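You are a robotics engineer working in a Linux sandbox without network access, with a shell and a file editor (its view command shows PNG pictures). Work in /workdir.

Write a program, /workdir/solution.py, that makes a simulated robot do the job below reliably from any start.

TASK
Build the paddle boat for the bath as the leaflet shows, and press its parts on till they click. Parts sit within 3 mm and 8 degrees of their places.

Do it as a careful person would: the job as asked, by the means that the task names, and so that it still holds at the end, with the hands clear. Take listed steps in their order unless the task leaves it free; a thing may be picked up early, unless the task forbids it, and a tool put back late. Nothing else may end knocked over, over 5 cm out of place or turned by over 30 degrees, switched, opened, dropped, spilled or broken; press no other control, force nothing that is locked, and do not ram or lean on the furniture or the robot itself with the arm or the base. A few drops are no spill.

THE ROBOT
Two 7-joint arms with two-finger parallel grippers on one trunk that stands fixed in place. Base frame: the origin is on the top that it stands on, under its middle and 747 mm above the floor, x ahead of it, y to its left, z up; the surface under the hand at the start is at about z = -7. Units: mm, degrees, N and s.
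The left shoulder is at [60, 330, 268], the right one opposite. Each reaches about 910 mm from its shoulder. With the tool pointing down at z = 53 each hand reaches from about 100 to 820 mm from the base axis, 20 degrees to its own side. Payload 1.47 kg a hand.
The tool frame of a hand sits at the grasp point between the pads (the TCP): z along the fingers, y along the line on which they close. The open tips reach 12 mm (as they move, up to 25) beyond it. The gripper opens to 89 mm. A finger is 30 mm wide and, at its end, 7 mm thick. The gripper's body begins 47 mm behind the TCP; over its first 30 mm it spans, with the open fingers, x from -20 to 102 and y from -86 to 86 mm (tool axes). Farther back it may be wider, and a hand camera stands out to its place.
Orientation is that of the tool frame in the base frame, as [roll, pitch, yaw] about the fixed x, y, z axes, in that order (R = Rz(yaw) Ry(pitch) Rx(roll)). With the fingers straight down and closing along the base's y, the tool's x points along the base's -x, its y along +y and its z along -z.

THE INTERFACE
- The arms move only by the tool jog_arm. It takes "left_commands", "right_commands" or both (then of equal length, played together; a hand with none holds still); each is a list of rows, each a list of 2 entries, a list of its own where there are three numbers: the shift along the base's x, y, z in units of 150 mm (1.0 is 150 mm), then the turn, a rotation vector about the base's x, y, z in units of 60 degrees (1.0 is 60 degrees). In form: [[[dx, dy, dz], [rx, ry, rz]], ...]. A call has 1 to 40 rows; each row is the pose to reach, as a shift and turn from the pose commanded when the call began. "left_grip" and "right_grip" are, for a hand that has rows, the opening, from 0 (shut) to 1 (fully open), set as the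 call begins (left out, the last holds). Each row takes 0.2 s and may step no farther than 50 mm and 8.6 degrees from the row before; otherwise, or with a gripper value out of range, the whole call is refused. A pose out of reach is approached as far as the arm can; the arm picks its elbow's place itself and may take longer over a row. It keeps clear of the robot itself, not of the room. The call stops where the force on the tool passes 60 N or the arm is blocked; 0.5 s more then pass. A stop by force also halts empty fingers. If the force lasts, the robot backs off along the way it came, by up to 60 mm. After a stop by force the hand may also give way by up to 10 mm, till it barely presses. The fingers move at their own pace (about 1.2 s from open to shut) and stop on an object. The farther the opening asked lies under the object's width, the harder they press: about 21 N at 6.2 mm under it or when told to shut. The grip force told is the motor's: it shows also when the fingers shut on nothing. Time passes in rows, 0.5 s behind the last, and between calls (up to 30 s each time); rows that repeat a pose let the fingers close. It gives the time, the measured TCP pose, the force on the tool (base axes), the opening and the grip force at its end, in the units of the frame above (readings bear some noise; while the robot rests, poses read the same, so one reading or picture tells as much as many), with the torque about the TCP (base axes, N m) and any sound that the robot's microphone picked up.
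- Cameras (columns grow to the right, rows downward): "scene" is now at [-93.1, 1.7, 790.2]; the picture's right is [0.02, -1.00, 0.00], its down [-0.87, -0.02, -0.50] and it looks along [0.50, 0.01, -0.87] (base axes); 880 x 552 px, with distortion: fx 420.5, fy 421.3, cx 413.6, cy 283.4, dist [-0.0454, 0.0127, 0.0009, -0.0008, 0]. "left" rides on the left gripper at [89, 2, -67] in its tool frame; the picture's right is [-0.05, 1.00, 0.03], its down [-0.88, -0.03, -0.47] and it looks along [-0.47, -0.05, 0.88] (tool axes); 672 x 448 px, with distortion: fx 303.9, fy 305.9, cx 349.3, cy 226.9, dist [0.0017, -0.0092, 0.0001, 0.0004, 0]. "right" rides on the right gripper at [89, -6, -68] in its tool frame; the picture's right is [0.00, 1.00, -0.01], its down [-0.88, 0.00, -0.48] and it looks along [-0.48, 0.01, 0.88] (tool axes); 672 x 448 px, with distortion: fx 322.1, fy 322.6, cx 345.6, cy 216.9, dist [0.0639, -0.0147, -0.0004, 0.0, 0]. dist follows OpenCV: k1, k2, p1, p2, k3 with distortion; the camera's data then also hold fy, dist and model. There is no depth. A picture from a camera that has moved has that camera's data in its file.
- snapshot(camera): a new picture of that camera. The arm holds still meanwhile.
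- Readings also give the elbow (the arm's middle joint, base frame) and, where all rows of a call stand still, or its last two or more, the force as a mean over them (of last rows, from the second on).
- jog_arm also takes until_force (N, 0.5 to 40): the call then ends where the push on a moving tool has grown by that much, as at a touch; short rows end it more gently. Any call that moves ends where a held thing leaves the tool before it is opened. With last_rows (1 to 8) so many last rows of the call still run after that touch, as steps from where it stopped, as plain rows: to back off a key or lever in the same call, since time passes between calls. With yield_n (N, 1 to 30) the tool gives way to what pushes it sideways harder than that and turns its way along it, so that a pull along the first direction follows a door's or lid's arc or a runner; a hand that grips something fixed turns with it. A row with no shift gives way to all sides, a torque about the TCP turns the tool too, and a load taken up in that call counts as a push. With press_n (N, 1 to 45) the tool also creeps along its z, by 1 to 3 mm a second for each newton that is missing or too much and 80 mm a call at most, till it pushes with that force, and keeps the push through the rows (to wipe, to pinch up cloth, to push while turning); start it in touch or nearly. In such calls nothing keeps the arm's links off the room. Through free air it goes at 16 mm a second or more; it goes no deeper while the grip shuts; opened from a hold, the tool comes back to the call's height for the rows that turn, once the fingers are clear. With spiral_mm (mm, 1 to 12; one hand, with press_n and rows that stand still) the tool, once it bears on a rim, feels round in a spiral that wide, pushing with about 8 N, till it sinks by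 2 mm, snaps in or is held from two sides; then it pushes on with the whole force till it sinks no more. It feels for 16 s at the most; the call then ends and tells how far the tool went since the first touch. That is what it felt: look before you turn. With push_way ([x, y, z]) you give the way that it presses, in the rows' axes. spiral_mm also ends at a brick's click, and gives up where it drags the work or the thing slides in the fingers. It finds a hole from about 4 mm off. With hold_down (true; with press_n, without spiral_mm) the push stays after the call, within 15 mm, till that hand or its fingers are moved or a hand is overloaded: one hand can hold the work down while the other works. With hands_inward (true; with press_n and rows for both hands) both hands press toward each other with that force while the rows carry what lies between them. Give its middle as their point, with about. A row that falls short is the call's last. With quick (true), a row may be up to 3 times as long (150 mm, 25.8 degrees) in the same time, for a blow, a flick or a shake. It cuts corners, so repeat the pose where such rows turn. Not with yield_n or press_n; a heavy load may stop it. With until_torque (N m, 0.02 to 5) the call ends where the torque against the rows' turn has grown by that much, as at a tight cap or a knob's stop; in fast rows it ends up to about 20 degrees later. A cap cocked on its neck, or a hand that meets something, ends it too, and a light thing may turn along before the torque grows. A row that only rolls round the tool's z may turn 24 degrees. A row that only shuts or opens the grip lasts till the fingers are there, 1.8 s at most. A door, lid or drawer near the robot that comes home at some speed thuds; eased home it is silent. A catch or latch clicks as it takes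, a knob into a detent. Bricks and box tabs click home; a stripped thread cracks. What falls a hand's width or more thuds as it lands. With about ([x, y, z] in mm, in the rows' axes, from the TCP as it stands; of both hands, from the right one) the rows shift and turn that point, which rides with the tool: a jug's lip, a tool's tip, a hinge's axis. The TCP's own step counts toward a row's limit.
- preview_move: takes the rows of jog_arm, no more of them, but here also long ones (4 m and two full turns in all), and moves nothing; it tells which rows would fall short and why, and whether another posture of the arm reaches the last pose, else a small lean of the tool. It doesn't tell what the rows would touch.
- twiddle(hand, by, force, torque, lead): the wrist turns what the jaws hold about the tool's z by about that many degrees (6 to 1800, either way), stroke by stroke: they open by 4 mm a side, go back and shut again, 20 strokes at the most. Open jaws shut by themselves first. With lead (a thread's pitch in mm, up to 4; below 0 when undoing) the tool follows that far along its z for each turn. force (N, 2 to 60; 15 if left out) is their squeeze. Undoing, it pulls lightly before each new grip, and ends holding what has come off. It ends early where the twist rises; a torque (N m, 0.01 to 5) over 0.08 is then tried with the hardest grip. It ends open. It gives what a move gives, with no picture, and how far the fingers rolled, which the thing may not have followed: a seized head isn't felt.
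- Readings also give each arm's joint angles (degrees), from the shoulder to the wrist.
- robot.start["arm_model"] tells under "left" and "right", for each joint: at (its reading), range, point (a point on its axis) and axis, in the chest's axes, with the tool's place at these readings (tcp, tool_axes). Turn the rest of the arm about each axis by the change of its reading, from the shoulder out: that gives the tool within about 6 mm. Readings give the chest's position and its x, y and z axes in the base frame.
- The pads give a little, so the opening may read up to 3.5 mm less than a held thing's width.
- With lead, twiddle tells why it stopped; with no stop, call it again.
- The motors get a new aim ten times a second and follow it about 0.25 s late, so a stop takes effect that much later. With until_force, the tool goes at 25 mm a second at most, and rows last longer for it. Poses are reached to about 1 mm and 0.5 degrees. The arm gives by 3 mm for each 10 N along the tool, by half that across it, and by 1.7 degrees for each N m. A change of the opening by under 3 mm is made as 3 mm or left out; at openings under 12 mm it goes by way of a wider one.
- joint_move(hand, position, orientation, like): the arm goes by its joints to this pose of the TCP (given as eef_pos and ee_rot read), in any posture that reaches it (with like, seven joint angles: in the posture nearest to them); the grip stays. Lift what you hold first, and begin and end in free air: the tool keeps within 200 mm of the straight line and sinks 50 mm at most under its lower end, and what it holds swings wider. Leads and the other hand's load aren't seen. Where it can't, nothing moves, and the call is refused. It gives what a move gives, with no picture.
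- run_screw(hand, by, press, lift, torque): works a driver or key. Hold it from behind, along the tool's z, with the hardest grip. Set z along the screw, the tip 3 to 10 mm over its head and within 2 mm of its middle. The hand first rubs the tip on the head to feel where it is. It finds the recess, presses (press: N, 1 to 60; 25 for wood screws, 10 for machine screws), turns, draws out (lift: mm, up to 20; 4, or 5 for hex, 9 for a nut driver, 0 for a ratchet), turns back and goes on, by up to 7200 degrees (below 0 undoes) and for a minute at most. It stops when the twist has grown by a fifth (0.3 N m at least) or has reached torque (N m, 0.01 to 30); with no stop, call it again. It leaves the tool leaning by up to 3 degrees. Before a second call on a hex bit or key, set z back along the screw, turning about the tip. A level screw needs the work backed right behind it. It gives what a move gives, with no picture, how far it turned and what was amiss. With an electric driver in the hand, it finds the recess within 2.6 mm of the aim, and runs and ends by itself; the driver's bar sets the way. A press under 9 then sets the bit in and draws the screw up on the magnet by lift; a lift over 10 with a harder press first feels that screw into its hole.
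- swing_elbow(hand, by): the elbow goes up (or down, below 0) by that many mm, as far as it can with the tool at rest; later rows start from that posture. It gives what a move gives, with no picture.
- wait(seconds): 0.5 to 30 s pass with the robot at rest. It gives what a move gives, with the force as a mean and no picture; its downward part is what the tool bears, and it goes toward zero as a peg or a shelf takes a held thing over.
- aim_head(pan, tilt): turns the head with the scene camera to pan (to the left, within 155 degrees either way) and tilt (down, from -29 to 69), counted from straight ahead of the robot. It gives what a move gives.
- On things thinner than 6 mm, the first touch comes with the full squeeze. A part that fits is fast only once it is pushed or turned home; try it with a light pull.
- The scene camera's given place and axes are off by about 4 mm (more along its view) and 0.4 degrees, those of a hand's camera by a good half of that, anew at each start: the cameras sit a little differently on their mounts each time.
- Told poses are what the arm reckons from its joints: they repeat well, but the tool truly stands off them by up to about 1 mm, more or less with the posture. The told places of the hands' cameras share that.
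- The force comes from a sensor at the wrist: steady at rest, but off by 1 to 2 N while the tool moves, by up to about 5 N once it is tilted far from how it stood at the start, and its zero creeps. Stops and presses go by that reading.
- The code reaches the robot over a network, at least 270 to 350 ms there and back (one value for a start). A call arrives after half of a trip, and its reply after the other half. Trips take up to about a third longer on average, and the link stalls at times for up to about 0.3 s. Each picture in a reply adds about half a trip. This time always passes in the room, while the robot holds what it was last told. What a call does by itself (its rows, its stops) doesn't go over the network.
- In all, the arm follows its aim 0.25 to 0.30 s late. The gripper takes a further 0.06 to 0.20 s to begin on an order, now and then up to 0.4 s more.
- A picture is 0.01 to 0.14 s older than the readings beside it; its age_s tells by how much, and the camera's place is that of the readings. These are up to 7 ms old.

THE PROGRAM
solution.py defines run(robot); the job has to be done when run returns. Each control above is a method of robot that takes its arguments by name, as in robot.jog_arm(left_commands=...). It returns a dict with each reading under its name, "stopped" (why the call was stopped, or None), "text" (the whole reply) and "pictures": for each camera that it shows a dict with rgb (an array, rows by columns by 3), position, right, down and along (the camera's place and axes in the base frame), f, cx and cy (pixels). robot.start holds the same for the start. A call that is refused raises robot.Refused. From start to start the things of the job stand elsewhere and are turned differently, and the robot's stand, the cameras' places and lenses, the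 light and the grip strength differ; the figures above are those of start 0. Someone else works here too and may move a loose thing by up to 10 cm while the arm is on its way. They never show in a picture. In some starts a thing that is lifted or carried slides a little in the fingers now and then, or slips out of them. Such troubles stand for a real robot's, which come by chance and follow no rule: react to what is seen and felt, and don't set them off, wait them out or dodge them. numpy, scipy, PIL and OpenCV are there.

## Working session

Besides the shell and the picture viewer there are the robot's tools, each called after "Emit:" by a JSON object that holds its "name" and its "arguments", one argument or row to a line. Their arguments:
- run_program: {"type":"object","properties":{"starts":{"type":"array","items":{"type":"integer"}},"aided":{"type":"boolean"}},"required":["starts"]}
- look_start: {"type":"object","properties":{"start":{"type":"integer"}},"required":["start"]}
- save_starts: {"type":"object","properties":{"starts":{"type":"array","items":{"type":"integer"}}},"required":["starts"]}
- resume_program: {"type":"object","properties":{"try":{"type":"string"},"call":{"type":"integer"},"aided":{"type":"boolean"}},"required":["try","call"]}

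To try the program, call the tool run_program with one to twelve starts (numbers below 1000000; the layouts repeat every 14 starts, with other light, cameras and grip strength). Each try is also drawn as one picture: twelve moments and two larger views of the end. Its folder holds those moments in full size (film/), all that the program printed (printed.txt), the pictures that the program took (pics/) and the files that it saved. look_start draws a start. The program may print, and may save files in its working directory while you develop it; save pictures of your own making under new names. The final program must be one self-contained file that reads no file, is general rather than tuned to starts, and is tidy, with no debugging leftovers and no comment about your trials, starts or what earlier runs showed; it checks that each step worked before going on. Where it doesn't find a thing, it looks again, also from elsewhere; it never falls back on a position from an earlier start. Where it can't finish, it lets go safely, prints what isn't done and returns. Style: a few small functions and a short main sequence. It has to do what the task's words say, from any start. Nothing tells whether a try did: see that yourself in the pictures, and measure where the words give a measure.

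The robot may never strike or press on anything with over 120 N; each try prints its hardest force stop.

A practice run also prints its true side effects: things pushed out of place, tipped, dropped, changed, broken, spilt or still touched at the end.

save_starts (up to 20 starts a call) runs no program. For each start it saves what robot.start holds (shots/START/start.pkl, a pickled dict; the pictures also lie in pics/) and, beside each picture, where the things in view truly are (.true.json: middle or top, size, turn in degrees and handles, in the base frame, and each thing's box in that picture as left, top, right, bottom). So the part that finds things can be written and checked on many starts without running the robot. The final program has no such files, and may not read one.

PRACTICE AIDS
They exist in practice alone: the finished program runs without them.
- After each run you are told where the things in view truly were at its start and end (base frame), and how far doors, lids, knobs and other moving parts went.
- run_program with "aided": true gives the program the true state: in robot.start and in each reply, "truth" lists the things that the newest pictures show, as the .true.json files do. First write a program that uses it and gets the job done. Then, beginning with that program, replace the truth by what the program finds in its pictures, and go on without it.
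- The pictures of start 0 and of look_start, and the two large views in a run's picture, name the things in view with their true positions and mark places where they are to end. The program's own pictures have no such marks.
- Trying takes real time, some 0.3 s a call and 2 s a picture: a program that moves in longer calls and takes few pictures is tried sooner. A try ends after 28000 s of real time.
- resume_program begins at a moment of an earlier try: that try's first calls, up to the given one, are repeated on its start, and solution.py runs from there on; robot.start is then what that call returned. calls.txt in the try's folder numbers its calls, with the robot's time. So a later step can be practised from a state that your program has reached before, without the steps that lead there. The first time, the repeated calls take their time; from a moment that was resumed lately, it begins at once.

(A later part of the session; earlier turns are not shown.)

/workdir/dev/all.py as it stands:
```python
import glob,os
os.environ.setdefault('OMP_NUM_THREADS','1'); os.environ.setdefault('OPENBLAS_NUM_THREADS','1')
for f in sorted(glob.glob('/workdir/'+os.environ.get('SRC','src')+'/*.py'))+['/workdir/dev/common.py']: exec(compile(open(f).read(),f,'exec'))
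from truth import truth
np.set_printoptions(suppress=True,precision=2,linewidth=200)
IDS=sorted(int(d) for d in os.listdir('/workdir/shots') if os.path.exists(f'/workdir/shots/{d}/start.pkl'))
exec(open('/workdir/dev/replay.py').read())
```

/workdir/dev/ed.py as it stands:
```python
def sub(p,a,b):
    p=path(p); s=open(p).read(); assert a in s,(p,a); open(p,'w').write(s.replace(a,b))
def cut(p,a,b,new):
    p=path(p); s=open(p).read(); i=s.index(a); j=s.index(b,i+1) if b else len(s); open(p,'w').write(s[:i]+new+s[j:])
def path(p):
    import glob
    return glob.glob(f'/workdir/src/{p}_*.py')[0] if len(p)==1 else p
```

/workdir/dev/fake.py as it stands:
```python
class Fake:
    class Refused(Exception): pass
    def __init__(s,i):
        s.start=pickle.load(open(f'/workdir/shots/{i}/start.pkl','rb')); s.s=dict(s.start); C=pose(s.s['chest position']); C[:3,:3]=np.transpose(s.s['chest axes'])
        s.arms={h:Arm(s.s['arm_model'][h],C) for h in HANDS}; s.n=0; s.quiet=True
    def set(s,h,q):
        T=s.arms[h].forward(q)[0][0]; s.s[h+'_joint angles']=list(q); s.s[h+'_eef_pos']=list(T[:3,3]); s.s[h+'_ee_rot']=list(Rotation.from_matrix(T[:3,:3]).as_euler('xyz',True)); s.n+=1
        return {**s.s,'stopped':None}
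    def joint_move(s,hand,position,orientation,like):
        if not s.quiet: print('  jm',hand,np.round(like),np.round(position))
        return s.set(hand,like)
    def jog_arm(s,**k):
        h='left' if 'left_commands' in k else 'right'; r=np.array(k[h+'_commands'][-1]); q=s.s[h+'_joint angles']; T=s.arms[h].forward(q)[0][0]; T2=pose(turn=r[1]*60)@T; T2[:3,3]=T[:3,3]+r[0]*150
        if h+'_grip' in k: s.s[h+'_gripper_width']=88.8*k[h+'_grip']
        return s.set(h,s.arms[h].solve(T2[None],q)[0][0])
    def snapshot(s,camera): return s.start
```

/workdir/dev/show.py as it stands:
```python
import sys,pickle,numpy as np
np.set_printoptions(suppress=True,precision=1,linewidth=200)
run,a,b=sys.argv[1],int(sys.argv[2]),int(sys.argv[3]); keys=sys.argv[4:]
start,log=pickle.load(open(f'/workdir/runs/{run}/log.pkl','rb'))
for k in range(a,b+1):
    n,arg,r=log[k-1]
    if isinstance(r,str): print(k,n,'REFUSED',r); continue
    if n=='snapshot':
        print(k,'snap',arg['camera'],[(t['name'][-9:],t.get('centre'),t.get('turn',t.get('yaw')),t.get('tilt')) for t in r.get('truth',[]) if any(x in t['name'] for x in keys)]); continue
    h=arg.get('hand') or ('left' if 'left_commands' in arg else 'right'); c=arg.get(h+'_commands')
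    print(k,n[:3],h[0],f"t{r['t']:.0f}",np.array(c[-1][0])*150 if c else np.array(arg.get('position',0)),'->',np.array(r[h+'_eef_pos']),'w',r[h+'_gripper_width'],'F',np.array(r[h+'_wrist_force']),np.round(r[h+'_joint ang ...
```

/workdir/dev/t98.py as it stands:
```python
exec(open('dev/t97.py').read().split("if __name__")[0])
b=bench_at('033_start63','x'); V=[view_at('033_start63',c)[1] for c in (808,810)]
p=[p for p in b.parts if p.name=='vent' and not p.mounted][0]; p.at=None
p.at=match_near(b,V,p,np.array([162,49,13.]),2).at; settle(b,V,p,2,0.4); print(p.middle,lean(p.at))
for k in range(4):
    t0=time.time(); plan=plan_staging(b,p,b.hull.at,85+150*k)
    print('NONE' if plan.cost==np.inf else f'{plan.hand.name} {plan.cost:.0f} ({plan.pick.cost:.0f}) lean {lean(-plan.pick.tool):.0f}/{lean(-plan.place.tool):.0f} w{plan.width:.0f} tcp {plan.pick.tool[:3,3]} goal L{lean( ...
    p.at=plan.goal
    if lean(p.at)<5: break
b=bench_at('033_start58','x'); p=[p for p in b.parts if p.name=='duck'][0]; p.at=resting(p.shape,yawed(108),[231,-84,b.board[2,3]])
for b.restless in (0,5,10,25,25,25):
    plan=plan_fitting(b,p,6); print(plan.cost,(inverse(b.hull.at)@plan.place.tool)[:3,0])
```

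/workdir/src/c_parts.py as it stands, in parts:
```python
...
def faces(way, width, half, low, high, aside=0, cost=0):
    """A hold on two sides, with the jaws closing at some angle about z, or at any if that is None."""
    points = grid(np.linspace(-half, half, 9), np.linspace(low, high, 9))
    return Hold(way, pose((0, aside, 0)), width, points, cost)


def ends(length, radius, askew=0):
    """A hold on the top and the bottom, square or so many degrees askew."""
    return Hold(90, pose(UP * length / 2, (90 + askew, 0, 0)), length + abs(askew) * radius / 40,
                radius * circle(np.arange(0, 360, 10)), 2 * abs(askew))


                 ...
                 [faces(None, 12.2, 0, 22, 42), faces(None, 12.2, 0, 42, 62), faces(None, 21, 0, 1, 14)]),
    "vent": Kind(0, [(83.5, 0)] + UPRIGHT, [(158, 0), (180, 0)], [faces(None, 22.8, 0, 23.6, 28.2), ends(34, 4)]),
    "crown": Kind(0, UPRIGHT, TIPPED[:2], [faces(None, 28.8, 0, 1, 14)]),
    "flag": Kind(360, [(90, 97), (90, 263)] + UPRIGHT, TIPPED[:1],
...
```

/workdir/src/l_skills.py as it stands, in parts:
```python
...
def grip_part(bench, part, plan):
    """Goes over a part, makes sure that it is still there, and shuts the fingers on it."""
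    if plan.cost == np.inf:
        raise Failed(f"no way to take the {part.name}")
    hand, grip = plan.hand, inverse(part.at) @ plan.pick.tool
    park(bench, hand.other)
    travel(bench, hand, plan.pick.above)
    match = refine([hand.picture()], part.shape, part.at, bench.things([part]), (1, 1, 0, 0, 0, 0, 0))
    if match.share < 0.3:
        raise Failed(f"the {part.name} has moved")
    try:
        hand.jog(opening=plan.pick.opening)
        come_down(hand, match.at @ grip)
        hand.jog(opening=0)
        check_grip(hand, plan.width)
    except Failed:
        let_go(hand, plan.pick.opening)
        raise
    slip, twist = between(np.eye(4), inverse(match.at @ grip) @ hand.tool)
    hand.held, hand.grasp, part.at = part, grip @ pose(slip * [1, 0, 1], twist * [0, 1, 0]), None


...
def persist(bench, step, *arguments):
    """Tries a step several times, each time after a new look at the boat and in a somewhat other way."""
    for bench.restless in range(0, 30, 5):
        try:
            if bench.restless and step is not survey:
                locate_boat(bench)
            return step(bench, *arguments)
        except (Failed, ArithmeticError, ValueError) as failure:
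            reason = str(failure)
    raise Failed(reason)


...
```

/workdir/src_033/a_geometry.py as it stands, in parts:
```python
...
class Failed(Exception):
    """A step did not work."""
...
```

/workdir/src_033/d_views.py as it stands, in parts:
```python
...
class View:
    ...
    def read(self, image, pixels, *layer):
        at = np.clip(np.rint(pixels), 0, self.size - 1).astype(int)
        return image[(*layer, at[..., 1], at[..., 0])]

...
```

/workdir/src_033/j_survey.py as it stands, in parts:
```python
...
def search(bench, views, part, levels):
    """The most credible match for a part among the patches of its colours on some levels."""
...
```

View /workdir/runs/036_start63/film.png

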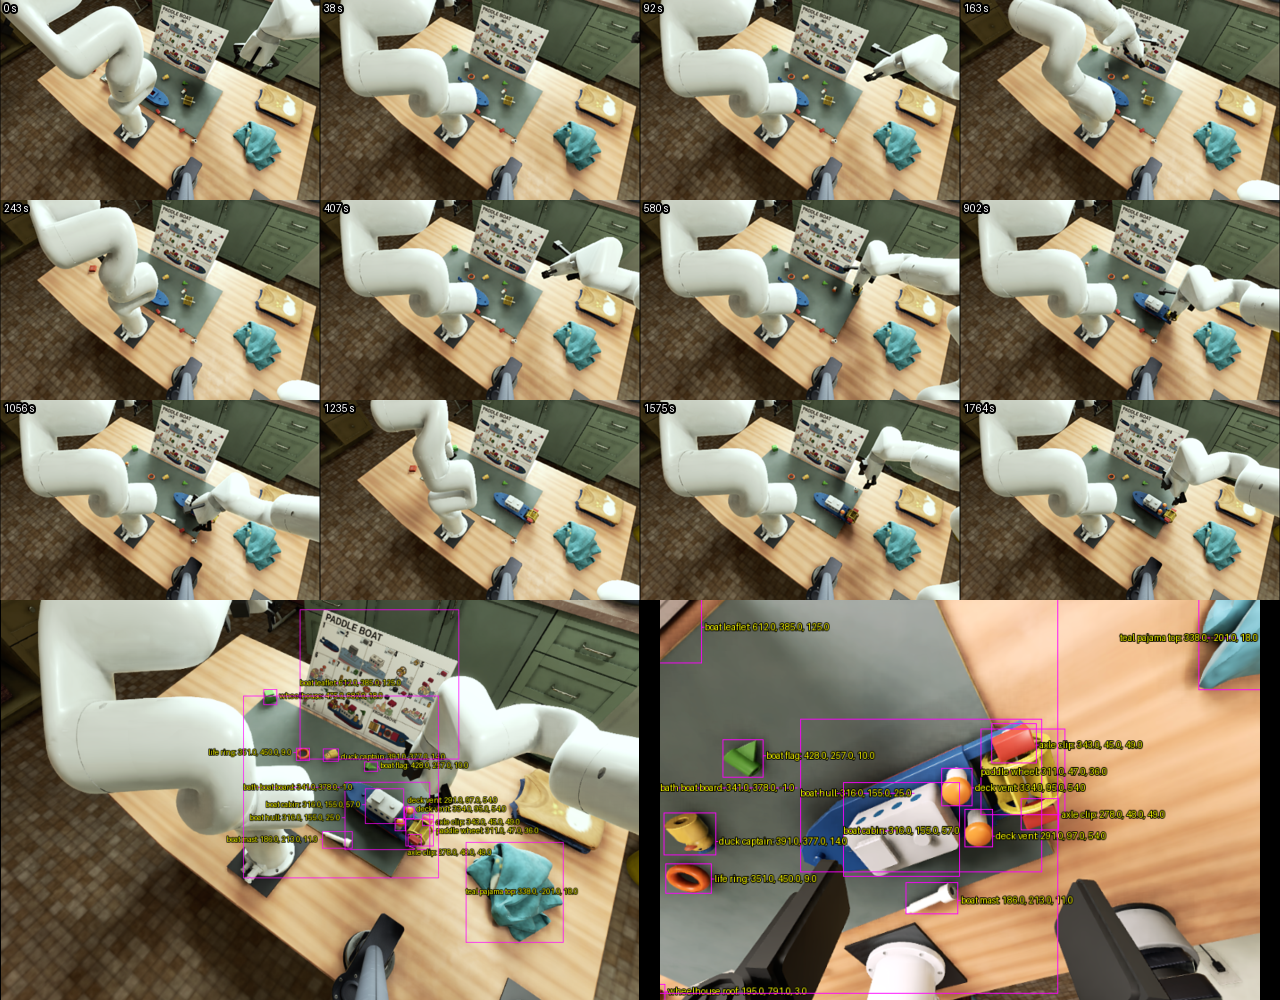

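```bash
cd /workdir && python3 dev/show.py 036_start63 637 644 vent text | cut -c1-420; python3 - <<'E'
import glob,re
# vent tilt in fingers: first follow_held after each vent TAKE
for f in sorted(glob.glob('/workdir/runs/*/trace.txt')):
    run=f.split('/')[-2]
    if run<'022': continue
    out=[];cur=None
    for l in open(f):
        if 'TAKE' in l:
            cur=None
            if 'TAKE vent' in l:
                m=re.search(r'lean (\d+/\d+) w (\S+) .* L(\d+) ->',l); cur=[f"L{m[3]} {m[1]} w{float(m[2]):.0f}:"]; out.append(cur)
        if cur and 'follow_held vent' in l and (m:=re.search(r'vent (\S+) .*lean (\d+)/(\d+)',l)): cur.append(f"{abs(int(m[2])-int(m[3]))}")
    print(run[4:],' | '.join(' '.join(c) for c in out))
E
```

```text
637 snap left [('deck vent', [162.0, 49.0, 13.0], -172.0, 155), ('deck vent', [294.0, 85.0, 54.0], 3.0, 0)]
638 jog l t1398 [0. 0. 0.] -> [154.9  58.3 105.8] w 38.4 F [-1.2 -1.5 -1.5]    
639 jog l t1402 [ -0.8   0.  -75.3] -> [153.6  58.   29.7] w 38.4 F [-0.8 -1.6 -1.5]    
640 jog l t1403 [ 0.6  0.5 -0.8] -> [154.2  58.8  29.2] w 38.4 F [-0.8 -1.6 -1.5]    
641 jog l t1405 [0. 0. 0.] -> [154.   58.7  29.8] w 20.1 F [-1.2 -1.2  1.3]    
642 jog l t1406 [-0.1 -0.2  1.7] -> [153.9  58.   32. ] w 16.3 F [-1.4 -0.5  2.6]   stopped in row 1 (left hand): the force on the tool passed its limit at 93 N (the readings 
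643 jog l t1407 [ 0.  0. 75.] -> [154.   58.7 106.2] w 16.3 F [-1.1 -1.8 -1.8]    
644 jog l t1408 [0.  0.  4.7] -> [154.4  58.6 110.8] w 16.3 F [-1.  -1.7 -1.7]    
start21 L87 17/70 w22: 5
start22 L83 7/7 w24: 0 | L85 45/40 w24: 1 | L0 0/0 w24: 1 0 1 | L84 44/40 w24: 1 | L0 0/0 w24: 0 0 1
start25 
start27 L85 25/60 w25: 2 | L0 0/0 w25: 0 0 | L84 4/4 w25: 1 | L87 47/40 w25: 4 | L0 0/0 w25: 0 0 1
start29 L86 36/50 w24: 4 | L0 0/0 w24: 0 0 | L70 0/70 w24: 1 | L0 0/0 w24: 0 0 0
start31 L86 26/60 w22: 3 | L84 24/60 w22: 2 | L0 0/0 w22: 0 0 0 | L0 0/0 w22: 0 0
start32 L85 45/40 w24: 2 | L0 0/0 w24: 1 1 | L85 45/40 w24: 2 | L0 0/0 w24: 4 | L0 0/0 w24: 0 0
start34 L85 35/50 w22: 1 | L0 0/0 w22: 1 0 1 | L84 54/30 w22: 1 | L0 0/0 w22: 0 0 0
start16 
start22 
start29 
start25 
start29 
start21 
start30 
start33 L84 44/40 w23: 1 | L0 0/0 w23: 0 0 0 | L86 32/32 w35: 2 | L85 6/6 w35: 1 | L85 55/30 w23: 2 1 1
start38 
start39 L86 4/4 w35: 3 | L86 46/40 w23: 3 | L0 0/0 w23: 1 0 1 | L84 44/40 w23: 1 | L0 0/0 w23: 0 0 0
start40 L84 14/70 w24: 1 | L0 0/0 w24: 0 0 1 | L0 0/0 w24: 0 0 0 | L0 0/0 w24: 1 0 0 | L73 43/30 w24: 4 | L0 0/0 w24: 0 0 0
start43 L84 44/40 w24: 1 | L0 0/0 w24: 0 0 0 | L0 0/0 w24: 0 0 0 | L69 9/60 w24: 0 | L0 0/0 w24: 0 0 0
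start46 L85 45/40 w24: 1
start48 L85 35/50 w22: 2 | L0 0/0 w22: 0 0 | L85 55/30 w22: 5 | L0 0/0 w22: 6 | L0 0/0 w22: 1 0 0
start0 
start1 L86 46/40 w24: 3
start21 L86 26/60 w22: 5
start32 L84 44/40 w24: 2
start44 L85 55/30 w21: 2 | L0 0/0 w21: 0 0 0 | L84 44/40 w21: 1 | L0 0/0 w21: 0 0 0
start45 L84 24/60 w22: 1 | L0 0/0 w22: 1 0 0 | L84 14/70 w22: 1 | L0 0/0 w22: 0 0
start49 L85 25/60 w22: 2 | L0 0/0 w22: 0 0 | L107 3/3 w22: 0 | L88 48/40 w22: 4 | L0 0/0 w22: 0 0
start50 L85 5/5 w36: 1 | L86 46/40 w24: 2 | L0 0/0 w24: 0 0 0 | L84 44/40 w24: 1 | L0 0/0 w24: 0 0 0
start52 L87 8/8 w34: 3 | L88 48/40 w22: 4 | L0 0/0 w22: 11 | L0 0/0 w22: 0 0 0 | L85 6/6 w34: | L85 12/12 w34: 1 | L86 46/40 w22: 3 | L0 0/0 w22: 0 0 1
start55 L84 24/60 w24: 1 | L0 0/0 w24: 1 1 3 | L84 4/4 w24: 1 | L87 47/40 w24: 4 | L0 10/10 w24: 1 1 6
start60 L84 44/40 w24: 1 | L0 0/0 w24: 0 0 1 | L84 44/40 w24: 1 | L0 0/0 w24: 0 0 0
start84 
start55 
start45 
start47 L86 46/40 w23: 2 | L0 0/0 w23: 0 0 0 | L86 31/31 w35: 3 | L85 35/50 w23: 1 | L0 0/0 w23: 10 | L0 0/0 w23: 1 1 1
start53 L84 6/6 w35: 1 | L87 47/40 w23: 4 | L0 10/10 w23: 0 0 0 | L84 44/40 w23: 1 | L0 0/0 w23: 1 0 1
start54 L84 14/70 w24: 1 | L0 0/0 w24: 0 0 0 | L84 58/58 w35: 1 | L84 44/40 w24: 1 | L0 0/0 w24: 0 0 0
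start57 L84 34/50 w24: 1 | L0 0/0 w24: 0 1 0 | L69 1/70 w24: 1 | L0 0/0 w24: 0 0 1
start59 L84 14/70 w22: 1 | L0 0/0 w22: 0 0 0 | L84 14/70 w22: 8 | L0 0/0 w22: 0 0 0
start62 L85 35/50 w22: 2 | L0 0/0 w22: 1 0 0 | L85 55/30 w22: 2 | L0 0/0 w22: 0 1
start69 L85 25/60 w25: 2 | L0 0/0 w25: 0 0 0 | L86 5/5 w37: 2 | L86 46/40 w25: 3 | L0 10/10 w25: 6 | L0 0/0 w25: 0 0
start98 
start58 L88 58/30 w21: 5 | L0 0/0 w21: 0 0 0 | L85 45/40 w21: 2 | L0 0/0 w21: 0 0 1
start61 L70 40/30 w23: 1 | L0 0/0 w23: 0 1 0 | L84 44/40 w23: 2 | L0 0/0 w23: 0 0 0
start63 L84 44/40 w22: 1 | L0 0/0 w22: 0 0 0 | L85 21/70 w22:
start64 L88 3/3 w36: 1 | L85 45/40 w24: 1 | L0 0/0 w24: 0 0 0 | L85 45/40 w24: 6 | L0 0/0 w24: 0 0 0
start67 L85 5/5 w35: 2 | L86 46/40 w23: 3 | L0 10/10 w23: 0 0 1 | L84 44/40 w23: 8 | L0 0/0 w23: 0 0 0
start68 L73 43/30 w24: 3 | L0 0/0 w24: 7 7 7 7 7 7 7 | L0 0/0 w24: 0 1 0 | L87 17/70 w24: 2 | L0 0/0 w24: 0 4 4 | L0 0/0 w24: 1 1 1
start83 L85 25/60 w24: 3 | L0 0/0 w24: 0 0 0 | L84 7/7 w36: 1 | L85 45/40 w24: 2 | L0 10/10 w24: 1 0 0
start68 
start63 L156 7/7 w22: | L155 9/9 w22: 0 | L155 8/60 w22: 2 | L84 54/30 w22: 8 8 8 8 8
```

```bash
cd /workdir && python3 - <<'E'
exec(open('dev/ed.py').read())
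sub('c',''' [(158, 0), (180, 0)], [faces(None, 22.8, 0, 23.6, 28.2), ends(34, 4)]),''',''' [(158, 0), (180, 0)],
                 [faces(None, 22.8, 0, 23.6, 28.2), ends(34, 4), faces(None, 17, 0, 3, 16)]),''')
sub('l','for bench.restless in range(0, 30, 5):','for bench.restless in (0, 5, 10, 15, 20, 25, 8, 16, 24):')
sub('l','''    if match.share < 0.3:
        raise Failed(f"the {part.name} has moved")''','''    if match.share < 0.3 - bench.restless / 200:
        raise Failed(f"the {part.name} has moved")''')
E
(python3 dev/t98.py  > /tmp/a.txt 2>&1;  python3 dev/t24.py 5 >> /tmp/a.txt 2>&1 ) & python3 dev/t24.py 11 3; wait; cat /tmp/a.txt
```

```text
== 11 site [303. 156.] 60 3s; wheel~ l19(1,0) 10/10; hull l15(4,2) 30/30; ballas l15(2,4) 0/0; cabin l7(0,2) 0/0; wheel l8(0,1) 10/0; clip~[135] l109(23,0) 40/40; clip r27(4,7) 10/10; clip~[133] l88(9,1) 40/40; clip r27(3,5) 10/10; vent~ l39(4,1) 43/40; vent l16(1,6) 0/0 8s; vent~ l93(1,1) 3/3 15s; vent~ l29(5,1) 47/40; vent l16(1,5) 0/0 8s; stack~ l24(2,2) 30/60; stack l7(0,1) 0/0; wheelh l7(0,3) 1/0; ring l81(23,8) 29/30; crown l15(2,4) 0/0; roof l17(3,2) 10/0; duck~ l67(27,7) 28/70; duck l13(0,5) 0/0; mast~ r39(10,2) 34/60; mast r6(0,0) 0/0 20s; flag~ l151(3,1) 2/2 10s; flag~ l298(1,1) 2/2 9s; flag~ l448(1,1) 2/2 11s; flag~ l598(1,1) 2/2 10s 150
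== 3 site [371. 206.] -90 13s; wheel~ l12(0,0) 10/10; vent~ r101(20,19) 23/60 15s; duck~ l182(13,4) 11/11 14s; flag~ l180(1,3) 2/2 10s; hull l15(5,2) 20/20; ballas l44(14,3) 20/20; cabin l5(0,1) 0/0; wheel l9(0,3) 10/0; clip l31(5,6) 11/10; clip l28(5,11) 2/0; vent l14(1,4) 0/0; vent~ r46(5,5) 15/70; vent r15(0,4) 0/0 12s; stack~ l28(6,0) 50/40; stack l6(0,1) 0/0; wheelh l6(0,1) 2/0; ring l28(5,4) 1/0; crown l15(2,4) 0/0; roof l15(2,2) 2/0; duck~ l60(9,7) 69/30; duck l13(1,4) 0/0; mast~ r94(2,3) 3/3 30s; mast~ l39(9,2) 43/60; mast l6(0,0) 0/0 12s; flag~ l148(3,1) 2/2 9s; flag~ l295(1,1) 2/2; flag~ l445(1,1) 2/2; flag~ l595(1,1) 2/2 191
[162.11  48.73  13.28] 154.53349528357873
left 185 (2) lean 22/70 w16 tcp [177.26  49.59  43.04] goal L90 49s
left 34 (5) lean 50/40 w22 tcp [229.79 613.18  36.27] goal L0 2s
15.7322277988133 [1. 0. 0.]
16.10598883745696 [1. 0. 0.]
17.142114936301077 [1. 0. 0.]
30.86365498484766 [ 0.95  0.25 -0.17]
32.02371744780983 [-0.98  0.    0.17]
19.750201033350166 [ 0.97 -0.26  0.  ]
== 5 site [370. 112.] 75 9s; clip~ r44(1,0) 1/0; duck~ l114(1,1) 1/1 19s; mast~ l56(13,3) 35/60; hull r9(3,0) 10/10; ballas l11(0,2) 1/0; cabin l5(0,0) 1/0; wheel r8(0,1) 0/0; clip r20(1,6) 2/0; clip r20(0,5) 0/0; vent~ l31(5,1) 43/40; vent l13(1,3) 0/0 8s; vent~ l89(40,16) 27/60 16s; vent l14(0,4) 0/0; stack~ l29(5,1) 50/40; stack l6(0,0) 0/0; wheelh l6(0,1) 1/0; ring l41(11,4) 9/10; crown l16(2,2) 0/0; roof l14(1,1) 4/0; duck~ l56(9,3) 69/30; duck l11(1,4) 0/0; mast l6(0,0) 0/0 16s; flag~ l175(16,1) 31/31 9s; flag~ l298(3,1) 5/5 9s; flag~ l446(1,1) 5/5 11s; flag~ l596(1,1) 5/5 11s 164
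```

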